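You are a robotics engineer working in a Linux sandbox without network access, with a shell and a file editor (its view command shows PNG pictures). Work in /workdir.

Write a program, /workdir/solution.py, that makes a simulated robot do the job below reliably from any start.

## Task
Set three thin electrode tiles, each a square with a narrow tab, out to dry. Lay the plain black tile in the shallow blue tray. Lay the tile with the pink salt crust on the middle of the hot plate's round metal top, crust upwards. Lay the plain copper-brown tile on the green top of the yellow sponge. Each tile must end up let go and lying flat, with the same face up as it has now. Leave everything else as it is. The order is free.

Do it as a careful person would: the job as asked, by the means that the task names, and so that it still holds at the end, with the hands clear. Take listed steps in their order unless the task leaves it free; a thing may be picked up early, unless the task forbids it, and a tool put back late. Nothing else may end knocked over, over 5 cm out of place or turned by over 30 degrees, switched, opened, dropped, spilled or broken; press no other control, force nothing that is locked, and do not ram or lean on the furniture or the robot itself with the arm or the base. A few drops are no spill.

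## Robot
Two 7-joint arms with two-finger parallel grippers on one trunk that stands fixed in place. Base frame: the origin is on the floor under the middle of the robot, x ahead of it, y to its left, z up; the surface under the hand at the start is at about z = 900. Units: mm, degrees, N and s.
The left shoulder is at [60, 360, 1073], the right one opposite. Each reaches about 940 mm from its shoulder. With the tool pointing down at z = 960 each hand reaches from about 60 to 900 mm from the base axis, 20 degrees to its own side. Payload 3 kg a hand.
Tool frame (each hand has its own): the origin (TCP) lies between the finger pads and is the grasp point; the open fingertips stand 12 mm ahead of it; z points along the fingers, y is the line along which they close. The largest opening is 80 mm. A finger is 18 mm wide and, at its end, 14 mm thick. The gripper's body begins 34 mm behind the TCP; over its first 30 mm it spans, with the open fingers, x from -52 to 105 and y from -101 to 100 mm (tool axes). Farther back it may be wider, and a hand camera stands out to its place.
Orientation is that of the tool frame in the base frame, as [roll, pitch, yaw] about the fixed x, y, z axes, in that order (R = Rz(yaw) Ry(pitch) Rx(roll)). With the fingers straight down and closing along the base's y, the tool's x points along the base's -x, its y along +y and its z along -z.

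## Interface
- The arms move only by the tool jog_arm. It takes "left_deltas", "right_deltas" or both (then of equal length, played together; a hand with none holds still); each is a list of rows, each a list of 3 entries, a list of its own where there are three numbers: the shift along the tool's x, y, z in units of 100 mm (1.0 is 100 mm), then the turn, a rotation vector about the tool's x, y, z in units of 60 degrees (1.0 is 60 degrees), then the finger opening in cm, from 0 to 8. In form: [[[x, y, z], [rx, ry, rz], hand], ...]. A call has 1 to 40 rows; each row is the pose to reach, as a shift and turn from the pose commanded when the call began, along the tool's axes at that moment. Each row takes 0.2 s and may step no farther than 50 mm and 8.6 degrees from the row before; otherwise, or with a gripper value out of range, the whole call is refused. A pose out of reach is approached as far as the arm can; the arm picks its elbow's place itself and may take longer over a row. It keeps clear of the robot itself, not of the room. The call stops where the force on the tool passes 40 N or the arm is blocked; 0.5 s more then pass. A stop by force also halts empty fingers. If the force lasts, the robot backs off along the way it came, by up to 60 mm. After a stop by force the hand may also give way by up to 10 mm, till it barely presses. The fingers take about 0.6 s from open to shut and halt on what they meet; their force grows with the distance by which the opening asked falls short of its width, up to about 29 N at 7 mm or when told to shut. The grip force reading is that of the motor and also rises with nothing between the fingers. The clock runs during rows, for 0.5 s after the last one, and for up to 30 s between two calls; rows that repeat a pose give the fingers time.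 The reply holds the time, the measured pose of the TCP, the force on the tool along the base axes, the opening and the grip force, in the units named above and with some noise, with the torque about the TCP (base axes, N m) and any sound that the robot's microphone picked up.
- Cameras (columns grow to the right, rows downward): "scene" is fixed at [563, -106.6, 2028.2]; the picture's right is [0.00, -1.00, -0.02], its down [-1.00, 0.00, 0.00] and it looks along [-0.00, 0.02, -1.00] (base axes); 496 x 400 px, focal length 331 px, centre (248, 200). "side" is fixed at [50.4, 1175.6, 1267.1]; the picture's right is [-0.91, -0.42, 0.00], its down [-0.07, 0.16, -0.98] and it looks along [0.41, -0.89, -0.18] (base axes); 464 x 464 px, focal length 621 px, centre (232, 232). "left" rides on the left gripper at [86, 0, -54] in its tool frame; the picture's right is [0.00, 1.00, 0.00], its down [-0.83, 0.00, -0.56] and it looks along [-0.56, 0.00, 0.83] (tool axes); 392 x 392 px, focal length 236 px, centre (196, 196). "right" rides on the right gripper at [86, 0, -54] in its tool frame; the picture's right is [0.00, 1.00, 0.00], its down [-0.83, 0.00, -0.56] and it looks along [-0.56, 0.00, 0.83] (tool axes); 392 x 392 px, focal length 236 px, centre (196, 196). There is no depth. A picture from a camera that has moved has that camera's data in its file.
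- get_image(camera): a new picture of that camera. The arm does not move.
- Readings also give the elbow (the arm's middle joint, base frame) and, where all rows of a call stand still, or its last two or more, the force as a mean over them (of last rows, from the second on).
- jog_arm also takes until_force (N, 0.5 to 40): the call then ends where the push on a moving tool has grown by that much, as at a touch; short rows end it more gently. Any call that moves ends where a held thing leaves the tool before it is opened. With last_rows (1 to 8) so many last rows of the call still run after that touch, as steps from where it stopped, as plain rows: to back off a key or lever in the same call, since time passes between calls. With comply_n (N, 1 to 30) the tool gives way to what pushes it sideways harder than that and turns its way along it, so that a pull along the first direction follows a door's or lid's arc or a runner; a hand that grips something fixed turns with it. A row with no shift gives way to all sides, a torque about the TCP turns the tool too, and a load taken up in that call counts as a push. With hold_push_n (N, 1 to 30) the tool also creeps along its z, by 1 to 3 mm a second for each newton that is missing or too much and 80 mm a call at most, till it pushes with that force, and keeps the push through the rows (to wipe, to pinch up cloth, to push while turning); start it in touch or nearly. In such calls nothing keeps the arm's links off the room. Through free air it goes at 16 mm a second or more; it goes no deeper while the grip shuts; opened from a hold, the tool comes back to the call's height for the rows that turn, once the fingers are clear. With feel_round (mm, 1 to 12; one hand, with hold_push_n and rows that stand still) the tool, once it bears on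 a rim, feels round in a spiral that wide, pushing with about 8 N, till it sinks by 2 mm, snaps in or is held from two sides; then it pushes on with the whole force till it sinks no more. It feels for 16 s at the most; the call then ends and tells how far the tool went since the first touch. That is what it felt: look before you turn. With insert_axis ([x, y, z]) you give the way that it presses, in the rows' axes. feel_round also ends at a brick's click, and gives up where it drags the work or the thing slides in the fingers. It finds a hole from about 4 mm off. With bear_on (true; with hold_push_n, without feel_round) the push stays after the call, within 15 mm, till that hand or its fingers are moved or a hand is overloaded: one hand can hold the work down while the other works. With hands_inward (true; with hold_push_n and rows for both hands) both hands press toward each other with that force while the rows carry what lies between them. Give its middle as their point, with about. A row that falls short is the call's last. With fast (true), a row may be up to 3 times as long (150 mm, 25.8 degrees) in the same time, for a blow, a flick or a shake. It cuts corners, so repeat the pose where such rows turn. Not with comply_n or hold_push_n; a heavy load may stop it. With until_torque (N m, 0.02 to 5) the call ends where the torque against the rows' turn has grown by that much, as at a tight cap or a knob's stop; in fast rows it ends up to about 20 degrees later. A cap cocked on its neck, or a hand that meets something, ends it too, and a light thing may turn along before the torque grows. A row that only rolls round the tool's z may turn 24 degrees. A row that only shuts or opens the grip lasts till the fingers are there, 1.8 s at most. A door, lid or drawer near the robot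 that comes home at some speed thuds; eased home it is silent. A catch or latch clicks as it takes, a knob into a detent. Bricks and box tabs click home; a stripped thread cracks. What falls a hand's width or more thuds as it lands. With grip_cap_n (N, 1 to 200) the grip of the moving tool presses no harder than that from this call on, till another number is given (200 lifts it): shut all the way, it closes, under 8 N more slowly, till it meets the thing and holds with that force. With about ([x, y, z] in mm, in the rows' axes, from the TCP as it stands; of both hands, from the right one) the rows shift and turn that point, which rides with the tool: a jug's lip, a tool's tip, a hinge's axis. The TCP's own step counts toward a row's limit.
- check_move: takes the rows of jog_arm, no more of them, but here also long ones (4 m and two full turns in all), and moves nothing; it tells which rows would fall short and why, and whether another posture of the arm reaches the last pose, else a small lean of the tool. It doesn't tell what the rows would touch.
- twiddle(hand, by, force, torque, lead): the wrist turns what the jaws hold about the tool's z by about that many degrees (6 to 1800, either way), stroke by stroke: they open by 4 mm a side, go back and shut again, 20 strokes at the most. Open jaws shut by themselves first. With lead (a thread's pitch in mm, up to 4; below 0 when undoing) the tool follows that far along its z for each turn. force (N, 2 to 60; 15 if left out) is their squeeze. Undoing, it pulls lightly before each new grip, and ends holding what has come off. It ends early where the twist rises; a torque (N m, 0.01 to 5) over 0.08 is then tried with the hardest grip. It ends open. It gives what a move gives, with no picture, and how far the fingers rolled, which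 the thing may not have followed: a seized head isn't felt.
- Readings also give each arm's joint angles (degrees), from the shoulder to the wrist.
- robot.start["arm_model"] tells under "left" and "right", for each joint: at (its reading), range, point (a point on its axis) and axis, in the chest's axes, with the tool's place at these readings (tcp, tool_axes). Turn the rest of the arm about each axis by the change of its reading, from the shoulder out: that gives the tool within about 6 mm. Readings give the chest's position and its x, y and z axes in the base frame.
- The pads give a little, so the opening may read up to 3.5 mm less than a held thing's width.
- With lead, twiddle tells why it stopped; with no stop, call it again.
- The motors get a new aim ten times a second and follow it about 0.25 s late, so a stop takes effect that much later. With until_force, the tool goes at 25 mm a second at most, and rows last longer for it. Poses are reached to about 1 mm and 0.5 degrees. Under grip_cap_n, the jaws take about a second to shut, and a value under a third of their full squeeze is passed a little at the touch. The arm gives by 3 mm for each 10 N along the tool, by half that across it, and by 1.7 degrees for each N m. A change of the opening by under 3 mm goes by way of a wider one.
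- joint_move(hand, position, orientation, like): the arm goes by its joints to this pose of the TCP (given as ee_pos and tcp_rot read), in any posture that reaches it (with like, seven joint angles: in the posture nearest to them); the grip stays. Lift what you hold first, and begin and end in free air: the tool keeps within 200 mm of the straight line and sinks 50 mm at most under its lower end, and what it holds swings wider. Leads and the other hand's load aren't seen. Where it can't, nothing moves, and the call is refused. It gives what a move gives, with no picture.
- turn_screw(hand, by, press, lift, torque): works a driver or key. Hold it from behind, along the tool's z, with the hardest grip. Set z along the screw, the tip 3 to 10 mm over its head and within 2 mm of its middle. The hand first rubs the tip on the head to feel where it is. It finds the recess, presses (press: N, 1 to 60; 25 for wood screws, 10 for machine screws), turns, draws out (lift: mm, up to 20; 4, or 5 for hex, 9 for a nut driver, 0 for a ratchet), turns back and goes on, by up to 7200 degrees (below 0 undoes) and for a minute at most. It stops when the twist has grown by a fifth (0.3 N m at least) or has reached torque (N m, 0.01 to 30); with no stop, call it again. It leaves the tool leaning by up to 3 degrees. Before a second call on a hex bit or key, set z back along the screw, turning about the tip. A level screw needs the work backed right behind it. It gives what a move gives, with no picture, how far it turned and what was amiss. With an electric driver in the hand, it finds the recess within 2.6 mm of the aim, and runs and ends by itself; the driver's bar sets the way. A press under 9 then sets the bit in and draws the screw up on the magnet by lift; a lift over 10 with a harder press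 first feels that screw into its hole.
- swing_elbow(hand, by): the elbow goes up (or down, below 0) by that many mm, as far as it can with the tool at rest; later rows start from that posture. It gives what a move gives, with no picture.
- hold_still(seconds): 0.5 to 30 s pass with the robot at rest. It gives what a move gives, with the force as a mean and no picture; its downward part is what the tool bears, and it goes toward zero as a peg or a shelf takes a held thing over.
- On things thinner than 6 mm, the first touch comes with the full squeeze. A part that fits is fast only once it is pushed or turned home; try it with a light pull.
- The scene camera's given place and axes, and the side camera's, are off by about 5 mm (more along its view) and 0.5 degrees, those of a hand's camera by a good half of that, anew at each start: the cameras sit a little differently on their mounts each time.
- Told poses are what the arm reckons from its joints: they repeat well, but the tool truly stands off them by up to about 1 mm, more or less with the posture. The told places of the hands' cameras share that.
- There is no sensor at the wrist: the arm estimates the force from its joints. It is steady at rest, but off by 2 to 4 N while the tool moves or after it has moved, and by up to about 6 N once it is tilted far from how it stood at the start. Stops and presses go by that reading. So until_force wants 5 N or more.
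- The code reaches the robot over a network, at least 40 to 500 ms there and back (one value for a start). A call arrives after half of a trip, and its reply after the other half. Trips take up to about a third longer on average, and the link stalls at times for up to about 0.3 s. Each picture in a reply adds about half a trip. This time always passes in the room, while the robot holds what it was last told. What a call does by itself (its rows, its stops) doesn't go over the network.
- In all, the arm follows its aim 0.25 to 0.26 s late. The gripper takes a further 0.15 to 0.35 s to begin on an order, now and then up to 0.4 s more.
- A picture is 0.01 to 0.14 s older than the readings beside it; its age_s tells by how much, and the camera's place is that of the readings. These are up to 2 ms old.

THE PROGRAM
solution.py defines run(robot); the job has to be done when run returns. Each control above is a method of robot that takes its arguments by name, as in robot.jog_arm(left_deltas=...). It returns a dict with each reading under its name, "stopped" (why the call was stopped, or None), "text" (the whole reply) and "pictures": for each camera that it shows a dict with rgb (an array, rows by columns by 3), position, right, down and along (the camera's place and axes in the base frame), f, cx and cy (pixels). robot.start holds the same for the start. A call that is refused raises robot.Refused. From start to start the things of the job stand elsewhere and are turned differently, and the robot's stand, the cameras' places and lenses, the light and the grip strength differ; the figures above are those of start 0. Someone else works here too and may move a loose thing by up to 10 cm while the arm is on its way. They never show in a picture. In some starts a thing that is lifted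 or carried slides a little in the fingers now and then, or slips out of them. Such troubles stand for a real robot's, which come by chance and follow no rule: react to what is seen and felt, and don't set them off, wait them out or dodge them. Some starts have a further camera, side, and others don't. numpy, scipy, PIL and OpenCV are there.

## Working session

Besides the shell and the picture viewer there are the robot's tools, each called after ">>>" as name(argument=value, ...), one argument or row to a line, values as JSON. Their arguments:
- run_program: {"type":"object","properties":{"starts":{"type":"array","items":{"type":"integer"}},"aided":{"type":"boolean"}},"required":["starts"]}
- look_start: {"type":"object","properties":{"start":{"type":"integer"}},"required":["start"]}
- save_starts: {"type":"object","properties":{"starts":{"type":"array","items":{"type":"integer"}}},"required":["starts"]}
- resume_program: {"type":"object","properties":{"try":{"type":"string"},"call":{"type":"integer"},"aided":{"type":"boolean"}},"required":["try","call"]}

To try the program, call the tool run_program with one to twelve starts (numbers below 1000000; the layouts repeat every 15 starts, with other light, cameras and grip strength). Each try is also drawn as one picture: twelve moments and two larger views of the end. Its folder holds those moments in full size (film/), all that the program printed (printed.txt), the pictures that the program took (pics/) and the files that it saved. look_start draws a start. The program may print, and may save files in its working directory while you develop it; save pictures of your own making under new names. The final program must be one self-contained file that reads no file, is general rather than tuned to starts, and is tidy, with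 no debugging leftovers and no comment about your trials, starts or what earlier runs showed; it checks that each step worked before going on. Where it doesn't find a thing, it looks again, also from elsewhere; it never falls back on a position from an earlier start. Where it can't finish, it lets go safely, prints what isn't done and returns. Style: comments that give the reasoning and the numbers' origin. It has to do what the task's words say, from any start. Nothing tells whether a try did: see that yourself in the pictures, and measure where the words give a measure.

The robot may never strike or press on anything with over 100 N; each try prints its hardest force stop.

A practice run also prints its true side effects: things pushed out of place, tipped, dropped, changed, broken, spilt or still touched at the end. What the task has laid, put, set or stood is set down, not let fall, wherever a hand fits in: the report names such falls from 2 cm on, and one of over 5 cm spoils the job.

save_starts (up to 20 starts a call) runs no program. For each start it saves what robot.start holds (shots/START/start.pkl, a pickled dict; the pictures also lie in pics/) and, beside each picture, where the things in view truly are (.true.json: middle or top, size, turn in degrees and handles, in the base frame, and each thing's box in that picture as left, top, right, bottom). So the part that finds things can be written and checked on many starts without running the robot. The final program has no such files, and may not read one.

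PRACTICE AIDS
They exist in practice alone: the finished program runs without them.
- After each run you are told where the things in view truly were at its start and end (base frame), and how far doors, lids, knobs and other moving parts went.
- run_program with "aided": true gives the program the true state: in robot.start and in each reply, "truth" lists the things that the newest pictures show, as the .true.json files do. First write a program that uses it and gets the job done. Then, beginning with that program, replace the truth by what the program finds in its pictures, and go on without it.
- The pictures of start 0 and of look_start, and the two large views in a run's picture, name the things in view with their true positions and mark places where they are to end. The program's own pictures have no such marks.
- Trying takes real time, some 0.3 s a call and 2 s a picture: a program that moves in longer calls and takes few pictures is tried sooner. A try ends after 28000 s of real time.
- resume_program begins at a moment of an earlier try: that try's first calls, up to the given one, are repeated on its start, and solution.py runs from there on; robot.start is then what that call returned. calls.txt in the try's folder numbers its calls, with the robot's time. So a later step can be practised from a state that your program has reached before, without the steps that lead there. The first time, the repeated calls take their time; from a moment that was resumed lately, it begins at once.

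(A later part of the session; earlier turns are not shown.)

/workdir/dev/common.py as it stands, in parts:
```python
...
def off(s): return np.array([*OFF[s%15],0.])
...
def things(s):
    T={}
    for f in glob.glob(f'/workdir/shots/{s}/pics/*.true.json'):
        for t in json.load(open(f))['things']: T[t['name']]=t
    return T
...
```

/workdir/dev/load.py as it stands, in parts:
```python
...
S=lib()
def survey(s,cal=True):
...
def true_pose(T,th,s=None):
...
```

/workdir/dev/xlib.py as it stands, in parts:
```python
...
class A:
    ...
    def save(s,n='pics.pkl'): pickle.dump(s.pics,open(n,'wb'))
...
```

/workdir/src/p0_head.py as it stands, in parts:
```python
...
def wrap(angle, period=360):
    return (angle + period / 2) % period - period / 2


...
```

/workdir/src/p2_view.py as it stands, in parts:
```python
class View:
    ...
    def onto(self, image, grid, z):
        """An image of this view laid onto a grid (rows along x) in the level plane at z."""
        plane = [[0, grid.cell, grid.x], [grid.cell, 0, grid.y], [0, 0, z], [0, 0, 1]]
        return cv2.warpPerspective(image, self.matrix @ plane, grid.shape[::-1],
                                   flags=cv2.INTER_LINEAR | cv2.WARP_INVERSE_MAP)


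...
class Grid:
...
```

```bash
cd /workdir/src; wc -l *; cat p0_head.py p1_body.py
```

```text
   47 p0_head.py
  114 p1_body.py
   96 p2_view.py
  140 p3_find.py
   99 p4_map.py
   30 t_phys.py
   20 t_survey.py
  546 total
"""Lay three thin electrode tiles out to dry."""
from dataclasses import dataclass
from itertools import combinations, product

import cv2
import numpy as np
from scipy import ndimage
from scipy.optimize import least_squares
from scipy.spatial import cKDTree
from scipy.spatial.transform import Rotation

BENCH = 900.0
HANDS = ("left", "right")


def unit(v):
    return v / np.linalg.norm(v, axis=-1, keepdims=True)


def wrap(angle, period=360):
    return (angle + period / 2) % period - period / 2


def axes_of(pose):
    """Rotation matrices of poses [x, y, z, roll, pitch, yaw]."""
    angles = np.asarray(pose, float)[..., 3:]
    matrices = Rotation.from_euler("xyz", angles.reshape(-1, 3), degrees=True).as_matrix()
    return matrices.reshape(angles.shape + (3,))


def placed(points, pose):
    """Points given in the frame of each pose, in the base frame."""
    pose = np.asarray(pose, float)
    return points[..., :3] @ np.swapaxes(axes_of(pose), -1, -2) + pose[..., None, :3]


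def raised(pose, height):
    return pose + np.array([0, 0, height, 0, 0, 0])


def in_steps(path, shift, turn):
    """The poses along a path, at most so many mm and degrees apart; the first is left out."""
    poses = []
    for a, b in zip(path, path[1:]):
        steps = max(1, np.linalg.norm((b - a)[:3]) / shift, np.linalg.norm((b - a)[3:]) / turn)
        poses.extend(np.linspace(a, b, int(np.ceil(steps)) + 1)[1:])
    return np.array(poses)


def ball_row(a, b, radius, count):
    return [(*p, radius) for p in np.linspace(a, b, count)]


HAND_BALLS = np.array(
    [ball for z, r in ((-52, 19), (-75, 22), (-97, 24))
     for ball in ball_row((0, r - 104, z), (0, 104 - r, z), r, 11)]
    + ball_row((92, -4, -65), (92, 4, -65), 19, 2) + ball_row((35, 0, -92), (70, 0, -75), 9, 3)
    + [(-40, y, z, 13) for y in (-7, 7) for z in (-54, -74)]
    + ball_row((0, 0, -127), (0, 0, -157), 44, 2) + ball_row((0, -64, -132), (0, 64, -132), 28, 2))


def finger_balls(gap):
    return np.array([(0, side * (gap / 2 + y), z, r) for side in (-1, 1)
                     for y, z, r in ((7, 3, 9), (9, -12, 10), (16, -27, 12))])


class Chain:
    def __init__(self, start, hand):
        model = start["arm_model"][hand]
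        chest, origin = np.array(start["chest axes"], float).T, np.array(start["chest position"])
        self.rest = np.array(model["at"])
        self.limits = np.array(model["range"], float) + [3, -3]
        self.limits[3, 0] = 48
        self.points = np.array(model["point"]) @ chest.T + origin
        self.axes = unit(np.array(model["axis"]) @ chest.T)
        self.tcp = chest @ model["tcp"] + origin
        self.tool = Rotation.from_matrix(chest @ np.array(model["tool_axes"]).T).as_matrix()
        wrist, flange, down = self.points[5], self.points[6], self.tool[:, 2]
        ahead = self.axes[4] * np.sign(self.axes[4] @ (wrist - self.points[3]))
        side = self.axes[5] * -np.sign(self.axes[5, 1] * self.points[0, 1])
        forearm = (ball_row(wrist + 40 * side, wrist + 80 * side, 48, 2)
                   + ball_row(wrist - 200 * ahead + 15 * side, wrist - 330 * ahead, 57, 3)
                   + ball_row(wrist - 45 * ahead + 92 * side, wrist - 160 * ahead + 65 * side, 40, 4))
        knuckle = (ball_row(wrist, flange - 107 * down, 48, 3)
                   + ball_row(flange - 149 * down, flange - 87 * down, 46, 2))
        self.balls = {4: np.array(forearm), 5: np.array(knuckle)}

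    def frames(self, joints):
        turn, shift, frames = np.eye(3), np.zeros(3), []
        for angle, axis, point in zip(np.radians(joints - self.rest).T, self.axes, self.points):
            step = Rotation.from_rotvec(angle[:, None] * axis).as_matrix()
            shift = shift + (turn @ (point - step @ point)[..., None])[..., 0]
            turn = turn @ step
            frames.append((turn, shift))
        return frames

    def solve(self, poses, joints, rounds=3):
        wanted = axes_of(poses)
        for _ in range(rounds):
            frames = self.frames(joints)
            turn, shift = frames[-1]
            tcp = turn @ self.tcp + shift
            twist = Rotation.from_matrix(wanted @ np.swapaxes(turn @ self.tool, 1, 2)).as_rotvec()
            error = np.c_[(poses[:, :3] - tcp) / 300, twist]
            jacobian = np.stack([np.c_[np.cross(r @ a, tcp - r @ p - t) / 300, r @ a]
                                 for (r, t), a, p in zip(frames, self.axes, self.points)], 1)
            square = np.swapaxes(jacobian, 1, 2) @ jacobian + 0.002 * np.eye(6)
            step = (jacobian @ np.linalg.solve(square, error[..., None]))[..., 0]
            step /= np.maximum(1, np.abs(step).max(1, keepdims=True) / 0.4)
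            joints = np.clip(joints + np.degrees(step), *self.limits.T)
        return joints, 300 * np.linalg.norm(error, axis=1)

    def link_balls(self, joints):
        frames = self.frames(joints)
        centres = [balls[:, :3] @ np.swapaxes(frames[i][0], 1, 2) + frames[i][1][:, None]
                   for i, balls in self.balls.items()]
        return np.concatenate(centres, 1), np.concatenate([b[:, 3] for b in self.balls.values()])


class Arm:
    def __init__(self, robot, hand):
        self.robot, self.hand, self.chain = robot, hand, Chain(robot.start, hand)
        self.side = 1 if hand == "left" else -1
        self.mount = np.zeros(6)
        self.opening = 80.0
        self.pose = np.array([0, 0, 0, 180, 0, 180.0])
        self.read(robot.start)

    def read(self, reply):
        angles = self.pose[3:] + wrap(np.array(reply[self.hand + "_tcp_rot"]) - self.pose[3:])
        self.pose = np.r_[reply[self.hand + "_ee_pos"], angles]
        self.joints = np.array(reply[self.hand + "_joint angles"], float)
        self.gap = reply[self.hand + "_finger_gap"]
        self.stop = reply.get("stopped")

    def rows(self, poses):
        axes = axes_of(self.pose)
        shifts = (poses[:, :3] - self.pose[:3]) @ axes / 100
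        turns = Rotation.from_matrix(axes.T @ axes_of(poses)).as_rotvec(degrees=True) / 60
        return {self.hand + "_deltas": [[s.tolist(), t.tolist(), self.opening / 10]
                                        for s, t in zip(shifts, turns)]}

    def move(self, *path, step=45, opening=None, wait=0, **options):
        self.opening = self.opening if opening is None else float(opening)
        path = [self.pose, *path] + [path[-1]] * wait
        poses = in_steps(path, step, 8)
        for first in range(0, len(poses), 38):
            part = poses[first:first + 38]
            if first:
                part = np.r_[in_steps([self.pose, part[0]], 49, 8.4)[-2:], part[1:]]
            before = self.pose
            reply = self.robot.jog_arm(**self.rows(part), **options)
            at = np.array(reply[self.hand + "_ee_pos"]), axes_of(np.r_[0, 0, 0, reply[self.hand + "_tcp_rot"]])
            tried = np.r_[[before], part]
            apart = (np.linalg.norm(tried[:, :3] - at[0], axis=1)
                     + 100 * np.linalg.norm(axes_of(tried) - at[1], axis=(1, 2)))
            self.pose = tried[apart.argmin()]
            self.read(reply)
            if self.stop or np.linalg.norm(self.pose[:3] - part[-1, :3]) > 12:
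                return False
        return True
```

```bash
cd /workdir/src; cat p2_view.py p3_find.py
```

```text
class View:
    def __init__(self, picture, hidden=()):
        self.rgb = picture["rgb"]
        self.lens = np.array([[picture["f"], 0, picture["cx"] - 0.5],
                              [0, picture["f"], picture["cy"] - 0.5], [0, 0, 1]])
        axes = np.array([picture[k] for k in ("right", "down", "along")], float)
        self.told = np.array(picture["position"], float), Rotation.from_matrix(axes).as_matrix()
        self.correct(np.zeros(6))
        self.clear = np.zeros(self.rgb.shape[:2], np.uint8)
        self.clear[2:-2, 2:-2] = 1
        for points in hidden:
            pixels = self.project(points).round().astype(np.int32)
            cv2.fillConvexPoly(self.clear, cv2.convexHull(pixels), 0)

    def correct(self, mount):
        position, axes = self.told
        self.position = position + mount[:3] @ axes
        self.axes = Rotation.from_rotvec(mount[3:], degrees=True).as_matrix() @ axes
        self.matrix = self.lens @ np.c_[self.axes, -self.axes @ self.position]

    def project(self, points):
        matrix = self.matrix.astype(points.dtype)
        q = points @ matrix[:, :3].T + matrix[:, 3]
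        return q[..., :2] / np.maximum(q[..., 2:], 1)

    def rays(self, pixels):
        return unit(np.c_[pixels, np.ones(len(pixels))] @ np.linalg.inv(self.matrix[:, :3]).T)

    def onto(self, image, grid, z):
        """An image of this view laid onto a grid (rows along x) in the level plane at z."""
        plane = [[0, grid.cell, grid.x], [grid.cell, 0, grid.y], [0, 0, z], [0, 0, 1]]
        return cv2.warpPerspective(image, self.matrix @ plane, grid.shape[::-1],
                                   flags=cv2.INTER_LINEAR | cv2.WARP_INVERSE_MAP)


@dataclass
class Grid:
    x: float
    y: float
    cell: float
    shape: tuple

    def index(self, points):
        return (points[..., :2] - [self.x, self.y]) / self.cell

    def places(self):
        return np.moveaxis(np.indices(self.shape), 0, -1) * self.cell + [self.x, self.y]


def sample(image, pixels):
    """Bilinear look-up at any array of pixels; zero outside the image."""
    flat = pixels.reshape(-1, 2).astype(np.float32)
    padded = np.r_[flat, np.zeros((-len(flat) % 4096, 2), np.float32)].reshape(-1, 4096, 2)
    values = cv2.remap(image, padded, None, cv2.INTER_LINEAR)
    return values.reshape(-1, *image.shape[2:])[:len(flat)].reshape(pixels.shape[:-1] + image.shape[2:])


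def finger_shapes(pose, gap):
    """Corner points of the two fingers, a little enlarged, to blank them in a picture."""
    return [placed(np.array([(x, side * (gap / 2 + y), z) for x in (-14, 14)
                             for y, z in ((-4, 16), (19, 16), (-4, -22), (34, -34))]), pose)
            for side in (-1, 1)]


def calibrate(views):
    sift = cv2.SIFT_create(900, contrastThreshold=0.012)
    marks = [sift.detectAndCompute(cv2.cvtColor(v.rgb, cv2.COLOR_RGB2GRAY), v.clear) for v in views]
    # OpenCV's SIFT gives its points a quarter pixel too far right and down.
    marks = [(v, np.array([k.pt for k in keys]) - 0.25, looks)
             for v, (keys, looks) in zip(views, marks) if len(keys) > 1]
    pairs = []
    for (a, u, a_looks), (b, v, b_looks) in combinations(marks, 2):
        matches = [(m.queryIdx, m.trainIdx) for m, rival in cv2.BFMatcher().knnMatch(a_looks, b_looks, 2)
                   if m.distance < 0.75 * rival.distance]
        if len(matches) < 6:
            continue
        u, v = u[np.array(matches)[:, 0]], v[np.array(matches)[:, 1]]
        points = cv2.triangulatePoints(a.matrix, b.matrix, u.T, v.T)
        points = (points[:3] / points[3]).T
        good = (np.abs(points[:, 2] - BENCH - 40) < 65) & (np.linalg.norm(a.project(points) - u, axis=1) < 8)
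        if good.sum() >= 6:
            pairs.append((a, b, u[good], v[good]))

    def misses(mount):
        for view in views:
            view.correct(mount)
        gaps = [unit(np.cross(a.rays(u), b.rays(v))) @ (a.position - b.position) for a, b, u, v in pairs]
        return np.concatenate(gaps + [mount / [3, 3, 3, 0.3, 0.3, 0.3]])

    mount = np.zeros(6)
    for scale in (3, 0.7):
        mount = least_squares(misses, mount, loss="cauchy", f_scale=scale).x
    r = misses(mount); print(len(r), np.median(np.abs(misses(mount * 0))).round(2), np.median(np.abs(misses(mount))).round(2), mount.round(2))
    return mount


def polygon(corners, margin):
    """Points and outward normals along the sides of a counter-clockwise polygon, off its corners."""
    corners, samples = np.array(corners, float), []
    for a, b in zip(corners, np.roll(corners, -1, 0)):
        length, along = np.linalg.norm(b - a), unit(b - a)
        for s in np.linspace(margin, length - margin, round(length / 4)):
            samples.append((*(a + s * along), along[1], -along[0]))
    return np.array(samples)


def oblong(length, width):
    return [(x * length / 2, y * width / 2) for x, y in ((1, -1), (1, 1), (-1, 1), (-1, -1))]


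@dataclass(eq=False)
class Thing:
    name: str
    corners: list
    outline: np.ndarray
    height: float
    colour: callable
    period: int = 360


def tile(name, thickness, colour):
    corners = [(31, -31), (31, -5), (68, -5), (68, 5), (31, 5), (31, 31), (-31, 31), (-31, -31)]
    return Thing(name, corners, polygon(corners, 3), thickness, colour)


RING = np.array([(np.cos(a), np.sin(a)) for a in np.radians(np.arange(0, 360, 6))])
BLACK = tile("black tile", 3, lambda r, b, v: (v < -0.3) & (np.abs(r) < 0.16) & (np.abs(b) < 0.2))
SALT = tile("salt tile", 1, lambda r, b, v: (r > 0.1) & (r < 0.5) & (b > -0.09) & (b < 0.2))
COPPER = tile("copper tile", 1, lambda r, b, v: ((r > 0.25) & (b < -0.2) & (b > -0.9))
              | ((v > 0.15) & (r - b > 0.2)) | (v > 9))
TRAY = Thing("blue tray", oblong(110, 75), polygon(oblong(110, 75), 11), 22,
             lambda r, b, v: (r < -0.1) & (b > 0.18), 180)
SPONGE = Thing("sponge", oblong(94, 63), polygon(oblong(94, 63), 8), 32,
               lambda r, b, v: (r < -0.25) & (b < -0.12), 180)
PLATE = Thing("hot plate", 65 * RING, np.c_[65 * RING, RING], 80,
              lambda r, b, v: (np.abs(r) < 0.15) & (np.abs(b) < 0.2), 1)


def colours(view, thing):
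    """Where the view shows the thing's colour, judged against the bench's grey."""
    smooth = cv2.GaussianBlur(view.rgb.astype(np.float32), (0, 0), 1.5)
    red, green, blue = np.moveaxis(np.log((smooth + 4) / (view.grey + 4)), -1, 0)
    value = np.where(smooth[..., :2].min(-1) > 240, 10, (red + green + blue) / 3)
    return thing.colour(red - green, blue - green, value)


def edges(view):
    image = cv2.GaussianBlur(np.sqrt(view.rgb.astype(np.float32) + 8), (0, 0), 0.7)
    image = image @ np.float32([[1, 1, 1], [1, -1, 0], [0.5, 0.5, -1]]).T
    slope = cv2.Sobel(image, -1, 1, 0) + 1j * cv2.Sobel(image, -1, 0, 1)
    doubled = ndimage.gaussian_filter((slope ** 2).sum(-1), 0.8)
    power = ndimage.gaussian_filter((np.abs(slope) ** 2).sum(-1), 0.8)
    doubled /= power + 2 * np.median(power)
    rows, columns = np.indices(power.shape)
    across = np.exp(0.5j * np.angle(doubled))
    lines = np.stack([across.real, across.imag, -across.real * columns - across.imag * rows], -1)
    normal = lines @ view.matrix[:, :2] @ [1, 1j]
    level = np.abs(doubled) * np.exp(2j * np.angle(normal))
    x, y, w = view.matrix[:, 2]
    upright = -(doubled * np.exp(-2j * np.angle(x - columns * w + 1j * (y - rows * w)))).real
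    return np.float32(np.stack([level.real, level.imag, upright], -1) * view.clear[..., None])


def flat(x, y, z, yaw):
    return np.array([x, y, z, 0, 0, yaw], float)


def search(thing, views, grid, top):
    """The best match of the thing's outline and colour in a level plane: its score and pose."""
    total = np.zeros((*grid.shape, 4), np.float32)
    for view in views:
        layers = np.dstack([view.edges[..., :2], colours(view, thing) * view.clear, view.clear])
        total += view.onto(layers, grid, top)
    mean = total[..., :3] / (total[..., 3:] + 0.15 * len(views) ** 0.5)
    tint = cv2.blur(mean[..., 2], (round(48 / grid.cell),) * 2)
    lines = cv2.GaussianBlur(mean[..., :2], (0, 0), 0.6)
    half = int(72 / grid.cell)
    best = 0, None
    for yaw in range(0, thing.period, 4):
        points, normals = (thing.outline[:, ::2] + 1j * thing.outline[:, 1::2]).T * np.exp(1j * np.radians(yaw))
        kernel = np.zeros((2 * half + 1,) * 2, np.complex64)
        cells = np.round([points.real / grid.cell, points.imag / grid.cell]).astype(int) + half
        np.add.at(kernel, tuple(cells), normals ** 2 / len(points))
        score = np.minimum(1, tint / 0.6) * sum(
            cv2.filter2D(lines[..., i], -1, part, borderType=cv2.BORDER_CONSTANT)
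            for i, part in enumerate((kernel.real, kernel.imag)))
        if score.max() > best[0]:
            i, j = np.unravel_index(score.argmax(), score.shape)
            best = score.max(), flat(grid.x + i * grid.cell, grid.y + j * grid.cell, top, yaw)
    return best


def trace(thing, view, pose, reach):
    """Edge points found near the outline: which of its points they belong to, and their rays."""
    points, normals = thing.outline[:, :2], thing.outline[:, 2:]
    offsets = np.arange(-reach - 2, reach + 2.1, 0.25)
    probes = np.pad(points[:, None] + offsets[:, None] * normals[:, None], ((0, 0), (0, 0), (0, 1)))
    eye = (view.position - pose[:3]) @ axes_of(pose)
    facing = ((eye[:2] - points) * normals).sum(1) / eye[2]
    if thing.height < 5:
        probes[facing > 0, :, 2] = -thing.height
    pixels = view.project(placed(probes, pose))
    profile = np.log(sample(view.rgb.astype(np.float32), pixels) + 12)
    if thing is TRAY:
        profile = profile[..., 2:] - profile[..., :1]
    pixel_size = np.linalg.norm(eye) / view.lens[0, 0]
    slope = np.linalg.norm(ndimage.gaussian_filter1d(profile, max(2, 2.5 * pixel_size), 1, 1), axis=-1)
    peak = (slope * np.exp(-(offsets / (1.3 * reach)) ** 2)).argmax(1)
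    index = np.arange(len(points))
    seen = (sample(view.clear, pixels).min(1) > 0) & ((facing < 0.1) | (thing not in (TRAY, SPONGE)))
    good = seen & (np.abs(offsets[peak]) < reach) & (slope[index, peak] * 4 * max(1, pixel_size) > 0.025)
    return index[good], probes[good, 0, 2], view.rays(pixels[index, peak][good]), seen.sum()


def refine(thing, views, pose, free=(0, 1, 5)):
    """Fit the free entries of the pose to the edges; gives it and the share of outline confirmed."""
    pose, free = pose.copy(), list(free)

    def misses(values, traces):
        pose[free] = values
        axes, gaps = axes_of(pose), []
        for view, (index, depth, rays, _) in zip(views, traces):
            eye, rays = (view.position - pose[:3]) @ axes, rays @ axes
            hits = eye[:2] + rays[:, :2] * ((depth - eye[2]) / rays[:, 2])[:, None]
            gaps.append(((hits - thing.outline[index, :2]) * thing.outline[index, 2:]).sum(1))
        return np.concatenate(gaps)

    for reach in (5, 3, 2):
        traces = [trace(thing, view, pose, reach) for view in views]
        if sum(len(t[0]) for t in traces) < 12:
            return pose, 0
        fit = least_squares(misses, pose[free], args=(traces,), loss="cauchy", f_scale=reach / 5)
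        gaps = misses(fit.x, traces)
    return pose, np.sum(np.abs(gaps) < 1) / sum(t[3] for t in traces)
```

```bash
cd /workdir/src; cat p4_map.py t_survey.py; cat ../dev/load.py; cat ../dev/c8.py ../dev/c9.py
```

```text
AREA = Grid(140, -700, 2, (510, 700))
LEVELS = np.arange(BENCH - 9, BENCH + 215, 3)


def texture(view):
    """Per pixel: the brightness slope along the base's x and y and the local contrast, normalised."""
    grey = np.sqrt(view.rgb.astype(np.float32).mean(-1) + 8)
    smooth = cv2.GaussianBlur(grey, (0, 0), 1.0)
    du, dv = cv2.Sobel(smooth, -1, 1, 0) / 8, cv2.Sobel(smooth, -1, 0, 1) / 8
    rows, columns = np.indices(grey.shape)
    slope = np.hypot(du, dv)
    normal = np.stack([du, dv, -du * columns - dv * rows], -1) @ view.matrix[:, :2]
    normal *= (slope / (np.linalg.norm(normal, axis=-1) + 1e-9))[..., None]
    layers = np.dstack([normal, 0.7 * (smooth - cv2.GaussianBlur(grey, (0, 0), 2.2))])
    power = cv2.GaussianBlur((layers ** 2).sum(-1), (0, 0), 1.0)
    noise = np.median(power)
    layers /= np.sqrt(power + 3 * noise)[..., None]
    sharp = (slope ** 2 > 10 * noise) & (slope >= 0.8 * cv2.dilate(slope, np.ones((3, 3))))
    sharp &= cv2.erode(view.clear, np.ones((7, 7))) > 0
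    return np.float32(np.dstack([layers, np.ones_like(grey)]) * view.clear[..., None]), sharp


def edge_cloud(views):
    layers, sharp = zip(*map(texture, views))
    pixels = [np.argwhere(s)[:, ::-1] for s in sharp]
    source = np.concatenate([np.full(len(p), i) for i, p in enumerate(pixels)])
    own = np.concatenate([l[s][:, :3] for l, s in zip(layers, sharp)])
    rays = np.concatenate([v.rays(p) for v, p in zip(views, pixels)])
    eyes = np.array([v.position for v in views])[source]
    slants = rays / np.minimum(rays[:, 2:], -0.05)
    scores = []
    for z in LEVELS:
        total = sum(view.onto(l, AREA, z) for view, l in zip(views, layers))
        votes = sample(total, AREA.index(eyes + slants * (z - eyes[:, 2:]))[:, ::-1])
        scores.append((votes[:, :3] * unit(own)).sum(1) / (votes[:, 3] + 3))
    scores = np.array(scores)
    best, score = scores.argmax(0), scores.max(0)
    rival = np.where(np.abs(np.arange(len(LEVELS))[:, None] - best) > 4, scores, 0).max(0)
    points = eyes + slants * (LEVELS[best][:, None] - eyes[:, 2:])
    return points, score, rival, source


def tangents(view, centres, radius):
    """The two places where a view's sight grazes an upright cylinder (complex x + iy)."""
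    towards = np.complex64(view.position[0] + 1j * view.position[1]) - centres
    distance = np.abs(towards) + np.float32(1e-3)
    share = np.minimum(radius / distance, 1)
    across = 1j * np.sqrt(1 - share ** 2)
    points = centres + radius * towards / distance * np.stack([share + across, share - across])
    return np.stack([points.real, points.imag], -1), distance > radius + 50


def side_votes(views, layers, centres, radius):
    total = 0
    for view, layer in zip(views, layers):
        points, aslant = tangents(view, centres, radius)
        total = total + sample(layer, AREA.index(points)[..., ::-1]) * aslant[..., None]
    return (total[..., 0] / (total[..., 1] + 3)).min(0)


def vessel_profile(views, centre):
    radii, total = np.arange(6, 46, 1.0), 0
    for view in views:
        points, aslant = tangents(view, centre, radii)
        points = np.stack(np.broadcast_arrays(points[..., 0], points[..., 1], LEVELS[:, None, None]), -1)
        layer = np.dstack([view.edges[..., 2], view.clear]).astype(np.float32)
        total = total + sample(layer, view.project(points)) * aslant[..., None]
    return (total[..., 0] / (total[..., 1] + 2)).mean(1), total[..., 1].mean(1)


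def vessels(views):
    layers = [sum(view.onto(np.dstack([view.edges[..., 2], view.clear]).astype(np.float32), AREA, z)
                  for z in BENCH + np.arange(18, 63, 5)) / 9 for view in views]
    centres = np.complex64(AREA.places()[::2, ::2] @ [1, 1j])
    radii = np.float32(np.arange(12, 42, 3))
    votes = np.array([side_votes(views, layers, centres, r) for r in radii])
    peaks = np.argwhere((votes == ndimage.maximum_filter(votes, 3)) & (votes > 0.18))
    nearby = np.array(list(product(np.arange(-4, 5), repeat=3)))
    trials = (centres[tuple(peaks[:, 1:].T)][:, None] + nearby[:, :2] @ [1, 1j],
              radii[peaks[:, 0]][:, None] + nearby[:, 2] / 2)
    votes = np.array([side_votes(views, layers, c, r) for c, r in zip(*trials)])
    centres, radii = (t[np.arange(len(peaks)), votes.argmax(1)] for t in trials)
    found = []
    while len(centres):
        votes = side_votes(views, layers, centres, radii)
        best = votes.argmax()
        if votes[best] < 0.15:
            break
        centre, radius = centres[best], radii[best]
        found.append((centre, radius, votes[best]))
        for view, layer in zip(views, layers):
            for point in tangents(view, centre, radius)[0]:
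                ends = AREA.index(view.position[:2] + np.outer([0.6, 1.5], point - view.position[:2]))
                cv2.line(layer, *ends[:, ::-1].round().astype(int).tolist(), (0, 0), 5)
        apart = np.abs(centres - centre) > radius + radii - 3
        centres, radii = centres[apart], radii[apart]
    return found

import pickle
def run(robot):
    arms={h:Arm(robot,h) for h in HANDS}; out=[]; L=open('log.txt','w')
    def park(a): a.move(np.array([330,520*a.side,1150,180,0,180.]))
    park(arms['right'])
    for h in HANDS:
        a=arms[h]; s=a.side; st=[]
        for y in (450,320,190,60): st.append((300,y,-30,0))
        for y,w in ((60,70),(190,-70),(320,70),(450,-70)): st.append((420,y,-25,w))
        for y in (450,320,190,60): st.append((540,y,-12,0))
        for y in (40,170,300,430): st.append((650,y,0,-35))
        for y in (370,240,110,-20): st.append((650,y,-10,35))
        for x,y,pitch,w in st:
            p=np.array([x,y*s,1150,180,pitch,180+w*s]); ok=a.move(p,wait=1)
            r=robot.get_image(camera=h); out.append((h,a.pose,a.gap,r['pictures'][h],r.get('truth')))
            print(h,p,ok,np.round(a.pose-p,1),a.joints,file=L)
        park(a)
    r=robot.get_image(camera='scene'); out.append(('scene',None,None,r['pictures']['scene'],r.get('truth')))
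    pickle.dump((robot.start,out),open('survey.pkl','wb'))
import sys,pickle,glob,time,numpy as np,cv2
sys.path.insert(0,'/workdir/dev')
from common import off,things,save
import types
def lib(*parts):
    m=types.ModuleType('S'); sys.modules['S']=m
    fs=sorted(glob.glob('/workdir/src/p*.py'))
    for f in fs: exec(compile(open(f).read(),f,'exec'),m.__dict__)
    return m
S=lib()
def survey(s,cal=True):
    f=sorted(glob.glob(f'/workdir/runs/*_start{s}/survey.pkl'))[-1]
    st,P=pickle.load(open(f,'rb')); V={h:[S.View(p[3],S.finger_shapes(p[1],p[2])) for p in P if p[0]==h] for h in S.HANDS}
    if cal:
        import os
        c=f.replace('/workdir/runs/','/tmp/cal_').replace('/survey','')
        if os.path.exists(c): M=pickle.load(open(c,'rb'))
        else: M={h:S.calibrate(V[h]) for h in V}; pickle.dump(M,open(c,'wb'))
        for h in V:
            for v in V[h]: v.correct(M[h])
    for h in V:
        grey=np.median(np.concatenate([v.rgb[v.clear>0][::50] for v in V[h]]),0)
        for v in V[h]: v.grey=grey; v.edges=S.edges(v)
    return st,V['left']+V['right'],S.View([p for p in P if p[0]=='scene'][0][3])

def true_pose(T,th,s=None):
    n={S.BLACK:'graphite electrode',S.SALT:'salt-crusted titanium electrode',S.COPPER:'copper electrode',S.TRAY:'parts tray',S.SPONGE:'sponge',S.PLATE:'hot plate'}[th]
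    t=T.get(n); 
    if th is S.PLATE: return S.flat(*(off(s)+[730,400,980]),0)
    c=np.array(t['centre'],float)
    if th is S.SPONGE: k=np.array(t['corners']); d=k[2]-k[1]; d2=k[1]-k[0]; d=max(d,d2,key=lambda d:np.hypot(*d[:2])); return S.flat(c[0],c[1],932,np.degrees(np.arctan2(d[1],d[0])))
    if th is S.TRAY: return S.flat(c[0],c[1],922,t['yaw'])
    y=t['yaw']-90; return S.flat(c[0]-18.5*np.cos(np.radians(y)),c[1]-18.5*np.sin(np.radians(y)),900+th.height,y)
from load import *
from scipy.spatial import cKDTree
def show(P,s):
    H=np.zeros(S.AREA.shape); ij=np.round(S.AREA.index(P)).astype(int); ok=((ij>=0)&(ij<S.AREA.shape)).all(1); np.maximum.at(H,tuple(ij[ok].T),P[ok,2]-885)
    im=cv2.applyColorMap(np.uint8(np.clip(H*1.15,0,255)),cv2.COLORMAP_TURBO)[...,::-1].copy(); im[H==0]=255; return im[::-1,::-1]
if __name__=='__main__':
  ims=[]
  for s in (1,6,14,0):
    P,sc,rv,src=pickle.load(open(f'/tmp/cloud{s}.pkl','rb')); k=(sc>.42)&(rv<.8*sc); P,src=P[k],src[k]
    d,I=cKDTree(P*[1,1,.7]).query(P*[1,1,.7],24,distance_upper_bound=3.5); n=np.sort(np.r_[src,-1][I],1); n=((np.diff(n,axis=1)>0).sum(1)+(n[:,0]>=0))
    ims.append(show(P[n>=3],s))
  save(np.vstack([np.hstack(ims[:2]),np.hstack(ims[2:])]))
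from load import *
from world import CYL
rows=[]
for s in (1,6,14,0,11,7):
    st,V,sc=survey(s); t=time.time(); F=S.vessels(V); o=off(s); print(s,'%.0fs'%(time.time()-t)); prof=[]; txt=''
    for c,r,v in F:
        x,y=c.real-o[0],c.imag-o[1]; k=min(CYL,key=lambda k:np.hypot(CYL[k][0]-x,CYL[k][1]-y)); d=(x-CYL[k][0],y-CYL[k][1]); ok=np.hypot(*d)<15
        txt+=' %.2f %s(%d,%d r%.0f);'%(v,k if ok else '?',*(d if ok else (x,y)),r)
        Q,n=S.vessel_profile(V,c); im=cv2.resize(cv2.applyColorMap(np.uint8(np.clip(Q[::-1]*400,0,255)),cv2.COLORMAP_TURBO)[...,::-1],(90,225)); cv2.putText(im,k if ok else '?',(2,12),0,.4,(255,255,255)); prof.append(im)
    print(txt); im=np.hstack((prof+[prof[0]*0]*17)[:17])
    for z in(62,76,95,153): im[214-z,::5]=255
    rows.append(im)
    tot=sum(v.onto(np.dstack([v.edges[...,0],v.clear]).astype('f4'),S.AREA,900) for v in V); p=(tot[...,0]/(tot[...,1]+2))[:,150:550].mean(1)
    from scipy.signal import find_peaks
    i,_=find_peaks(p,distance=8); i=i[np.argsort(-p[i])[:6]]; print('   lines',[(int(140+2*j-o[0]),round(float(p[j]),2)) for j in i])
save(np.vstack(rows))
```

```bash
cd /workdir/dev; cat world.py common.py; ls; ls /tmp/*.pkl; ls ../runs
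```

```text
import numpy as np
from common import off
CYL={'lbeaker':(920,-140,37,95),'sbeaker':(960,-30,29,76),'bottle':(910,100,35,115),'bottlecap':(910,100,27,153),'cyl':(950,210,17,250),'cylbase':(950,210,33,10),'flask':(980,320,42,60),'flaskn':(980,320,22,145),
 'timer':(850,-245,31,62),'j1':(655,-175,26,78),'j2':(650,-250,26,78),'j3':(640,-308,26,78),'probe':(735,-324,10,165),'plate':(730,400,60,80)}
BOX={'cell':(635,735,-90,10,40),'scale':(640,830,150,300,20),'hot':(635,810,325,475,66),'meter':(665,805,-455,-335,81),'supply':(640,850,-720,-520,105),'bath':(625,780,532,728,130),
 'wall':(1100,1300,-900,900,800),'pillar':(1075,1100,-235,-135,800),'sockR':(950,1050,-510,-420,130),'sockL':(950,1050,420,520,130),'table':(350,1100,-1500,1500,-3)}
def sdf(X,s,skip=(),names=False):
    X=X-off(s)-[0,0,900]; D=[];N=[]
    for n,(x,y,r,h) in CYL.items():
        if any(n.startswith(k) for k in skip): continue
        a=np.hypot(X[...,0]-x,X[...,1]-y)-r; b=X[...,2]-h
        D.append(np.hypot(np.maximum(a,0),np.maximum(b,0))+np.minimum(np.maximum(a,b),0)); N.append(n)
    for n,(x0,x1,y0,y1,h) in BOX.items():
        if n in skip: continue
        a=np.maximum(x0-X[...,0],X[...,0]-x1); b=np.maximum(y0-X[...,1],X[...,1]-y1); c=X[...,2]-h
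        D.append(np.sqrt(np.maximum(a,0)**2+np.maximum(b,0)**2+np.maximum(c,0)**2)+np.minimum(np.maximum(np.maximum(a,b),c),0)); N.append(n)
    D=np.stack(D,-1)
    return (D,N) if names else D.min(-1)
import pickle,numpy as np,cv2,json,glob
OFF={0: (0, 0), 1: (-150, 0), 2: (-50, 50), 3: (0, 50), 4: (-50, 0), 5: (0, 0), 6: (-150, -100), 7: (-50, 50), 8: (-100, -50), 9: (-100, 50), 10: (-50, 50), 11: (-50, 50), 12: (-50, -50), 13: (-50, 0), 14: (-150, 100)}
def off(s): return np.array([*OFF[s%15],0.])
def start(s): return pickle.load(open(f'/workdir/shots/{s}/start.pkl','rb'))
def things(s):
    T={}
    for f in glob.glob(f'/workdir/shots/{s}/pics/*.true.json'):
        for t in json.load(open(f))['things']: T[t['name']]=t
    return T
def proj(pic,X):
    X=np.asarray(X,float)-pic['position']; z=X@pic['along']
    return np.stack([X@pic['right']/z*pic['f']+pic['cx']-.5,X@pic['down']/z*pic['f']+pic['cy']-.5],-1)
def ortho(pic,o,u,v,ur,vr,s=3,grid=50):
    U,V=np.meshgrid(np.arange(ur[0],ur[1],1/s),np.arange(vr[0],vr[1],1/s))
    X=np.asarray(o)+U[...,None]*np.asarray(u)+V[...,None]*np.asarray(v)
    ab=proj(pic,X).astype('f4'); ab[((X-pic['position'])@pic['along'])<=0]=-9
    im=cv2.remap(pic['rgb'],ab[...,0],ab[...,1],cv2.INTER_CUBIC)
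    if grid:
      for k in range(ur[0],ur[1]):
        if k%grid==0: im[::6,int((k-ur[0])*s)]=(255,0,0); cv2.putText(im,str(k),(int((k-ur[0])*s),10),0,.35,(0,0,255))
      for k in range(vr[0],vr[1]):
        if k%grid==0: im[int((k-vr[0])*s),::6]=(255,0,0); cv2.putText(im,str(k),(0,int((k-vr[0])*s)),0,.35,(0,0,255))
    return im
def save(im,n='/tmp/a.png'): cv2.imwrite(n,np.ascontiguousarray(im[...,::-1]))
c1.py
c2.py
c3.py
c4.py
c5.py
c6.py
c7.py
c8.py
c9.py
common.py
e1.py
e2.py
e3.py
e4.py
e5.py
e6.py
e7.py
e8.py
feas.py
feas2.py
feas3.py
geo.py
kin.py
load.py
shelf.py
sil.py
sweep.py
tb.py
v1.py
v2.py
v3.py
v4.py
v5.py
v6.py
v7.py
world.py
xlib.py
/tmp/cal_011_start0.pkl
/tmp/cal_011_start1.pkl
/tmp/cal_011_start11.pkl
/tmp/cal_011_start14.pkl
/tmp/cal_011_start6.pkl
/tmp/cal_011_start7.pkl
/tmp/cloud0.pkl
/tmp/cloud1.pkl
/tmp/cloud11.pkl
/tmp/cloud14.pkl
/tmp/cloud6.pkl
/tmp/cloud7.pkl
002_start0
003_start0
004_start1
004_start14
004_start6
005_start0
006_start15
006_start30
007_start14
007_start15
007_start2
007_start5
007_start8
008_start0
008_start14
008_start15
008_start8
009_start2
009_start5
009_start8
010_start2
010_start5
010_start8
011_start0
011_start1
011_start11
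011_start14
011_start6
011_start7
012_start5
```

View /workdir/start0/pics/000_scene.png

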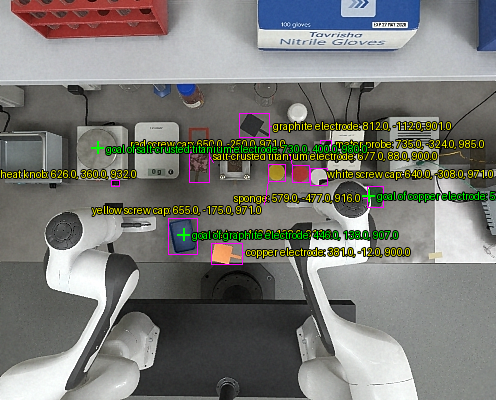

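View /workdir/start0/pics/000_side.png

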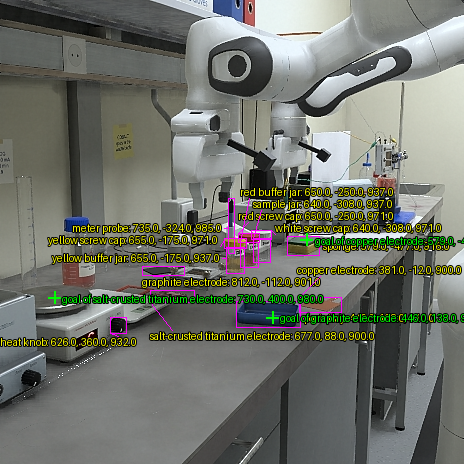

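```bash
cd /workdir/dev; cat > d0.py <<'E'
from load import *
for s in range(15):
    T=things(s); o=off(s); t=''
    for th in (S.BLACK,S.COPPER,S.TRAY,S.SPONGE,S.SALT):
        try:
            p=true_pose(T,th,s); t+=' %s(%4d,%4d,%4d)'%(th.name[:4],*(p[:2]-o[:2]),S.wrap(p[5]))
        except Exception as e: t+=' %s ?'%th.name[:4]
    print(s,o[:2],t)
ims=[]
for s in (1,6,14):
    st,V,sc=survey(s); o=off(s); G=S.Grid(320+o[0],-560+o[1],1,(820,1100))
    L=np.array([v.onto(np.dstack([v.rgb,v.clear]).astype('f4'),G,901) for v in V]); 
    W=L[...,3]>.99; A=np.where(W[...,None],L[...,:3],np.nan); im=np.nan_to_num(np.nanmedian(A,0)).astype('u1')[::-1,::-1]; ims.append(cv2.resize(im,None,fx=.7,fy=.7,interpolation=cv2.INTER_AREA))
save(np.hstack(ims[:2]))
E
python d0.py 2>&1 | grep -v Warn; cat feas3.py | head -60
```

```text
  W=L[...,3]>.99; A=np.where(W[...,None],L[...,:3],np.nan); im=np.nan_to_num(np.nanmedian(A,0)).astype('u1')[::-1,::-1]; ims.append(cv2.resize(im,None,fx=.7,fy=.7,interpolation=cv2.INTER_AREA))
0 [0. 0.]  blac( 821, -96,-122) copp( 384,   6,-102) blue( 446, 138,  12) spon( 579,-477, -94) salt( 695,  85, 172)
1 [-150.    0.]  blac(1005,-159,  74) copp( 387,-192, -19) blue( 430, 220, -23) spon( 495,-361,-162) salt( 695,  84, 172)
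2 [-50.  50.]  blac( 803,  -5,   2) copp( 472,-124,-113) blue( 484, 214,-116) spon( 459,-429,-151) salt( 695,  84, 172)
3 [ 0. 50.]  blac( 801, -86,  97) copp( 574,-120,-129) blue( 433, 137,  11) spon( 479,-485,-123) salt( 695,  85, 172)
4 [-50.   0.]  blac( 834, -76, -85) copp( 514,  66, -85) blue( 537, 396, -99) spon( 488,-512,  99) salt( 695,  84, 172)
5 [0. 0.]  blac( 803, -89, 107) copp( 440,  -9, 167) blue( 492, 287,-173) spon( 467,-444, 101) salt( 695,  84, 172)
6 [-150. -100.]  blac(1048,  17, -61) copp( 433,-145, 109) blue( 421,  86,  -5) spon( 497,-287,-161) salt( 695,  84, 172)
7 [-50.  50.]  blac( 738,-193,  62) copp( 569, -49, 162) blue( 416,   7,  47) spon( 450,-477, 123) salt( 695,  84, 172)
8 [-100.  -50.]  blac( 851, -24, 169) copp( 506,-113, -61) blue( 553,  54,-176) spon( 546,-399, 146) salt( 695,  85, 172)
9 [-100.   50.]  blac( 798, -42,-100) copp( 434,-205,  17) blue( 546,  43, -74) spon( 555,-502,  95) salt( 695,  84, 172)
10 [-50.  50.]  blac( 830,   7,-168) copp( 393,  70,   8) blue( 415, 294, -81) spon( 409,-360, 171) salt( 695,  84, 172)
11 [-50.  50.]  blac( 800, -71,  80) copp( 526,-308,  64) blue( 564,  75,  81) spon( 581,-479, 131) salt( 695,  84, 172)
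12 [-50. -50.]  blac( 818, -19,  32) copp( 525,-247,  60) blue( 551, 233, 109) spon( 402,-313, 109) salt( 695,  85, 172)
13 [-50.   0.]  blac( 850,   7,-104) copp( 574,-217, 113) blue( 546,  54,-167) spon( 573,-425,-137) salt( 695,  84, 172)
14 [-150.  100.]  blac(1045,  91,-148) copp( 519,-145,  -8) blue( 543, 115,-127) spon( 465,-413, 124) salt( 695,  84, 172)
from feas import *
rng=np.random.default_rng(0)
def frame(t):
    y=np.radians(t['yaw']); u=np.array([np.sin(y),-np.cos(y),0]); v=np.array([-u[1],u[0],0]); c=np.array(t['centre'],float); c[2]=903; return c-18.5*u,u,v
def build(Z,sq,u,v):
    # a,b,yaw,tilt,roll,gap
    a=np.clip(Z[:,0],-26,64); b=np.clip(Z[:,1],-26,26)*(a<26); gap=np.clip(Z[:,5],0,80)
    R=Rot.from_euler('xyz',np.c_[180+0*a,0*a,Z[:,2]],degrees=True).as_matrix()@Rot.from_euler('YX',np.clip(Z[:,3:5],-55,55),degrees=True).as_matrix()
    low=np.c_[-9*np.tanh(R[:,2,0]*30),-(gap/2+14)*np.sign(R[:,2,1]),12+0*a]
    p=sq+a[:,None]*u+b[:,None]*v-(R@low[...,None])[...,0]
    return p,R,gap
H0=hand_balls(0); H1=hand_balls(80)
def score(s,p,R,gap,K,skip=()):
    H=H0+(H1-H0)*gap[:,None,None]/80
    X=H[...,:3]@np.swapaxes(R,1,2)+p[:,None]; D,N=sdf(X,s,skip,True); D=D-H[...,3:4]; D[:,-6:,-1]=99; dh=D.min(1)
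    q,e=seed(K,p,R); X,r=K.arm_balls(q); da=(sdf(X,s,skip,True)[0]-r[:,None]).min(1); d=np.minimum(da,dh)
    return d.min(1)-e*2-np.maximum(0,48-q[:,3]),[N[i] for i in d.argmin(1)],q
def opt(s,t,h,skip=()):
    K=Kin(start(s),h); f=frame(t)
    Z=rng.uniform([-26,-26,0,-50,-50,0],[64,26,360,50,50,80],(30000,6)); Z[:,5]=80*(Z[:,5]>25)
    p,R,gap=build(Z,*f); H=H0+(H1-H0)*gap[:,None,None]/80
    X=H[:,:-6,:3]@np.swapaxes(R,1,2)+p[:,None]; d=np.concatenate([(sdf(X[i:i+3000],s,skip)-H[i:i+3000,:-6,3]).min(1) for i in range(0,len(X),3000)])
    Z=Z[np.argsort(-d)[:1200]]; S,N,q=score(s,*build(Z,*f),K,skip); I=np.argsort(-S)[:40]; Z=Z[I];S=S[I];N=[N[i] for i in I]
    for it in range(12):
        Y=np.repeat(Z,8,0)+rng.normal(size=(320,6))*[6,6,5,4,4,10]*(1-it/15); T,M,q=score(s,*build(Y,*f),K,skip)
        for i in range(40):
            j=i*8+T[i*8:i*8+8].argmax()
            if T[j]>S[i]: S[i]=T[j];Z[i]=Y[j];N[i]=M[j]
    for i in np.argsort(-S)[:5]: print(s,h,round(S[i],1),N[i],np.round(Z[i]))
if __name__=='__main__':
  for s,h in((1,'right'),(6,'right'),(6,'left'),(14,'left'),(14,'right')): opt(s,things(s)['graphite electrode'],h)
```

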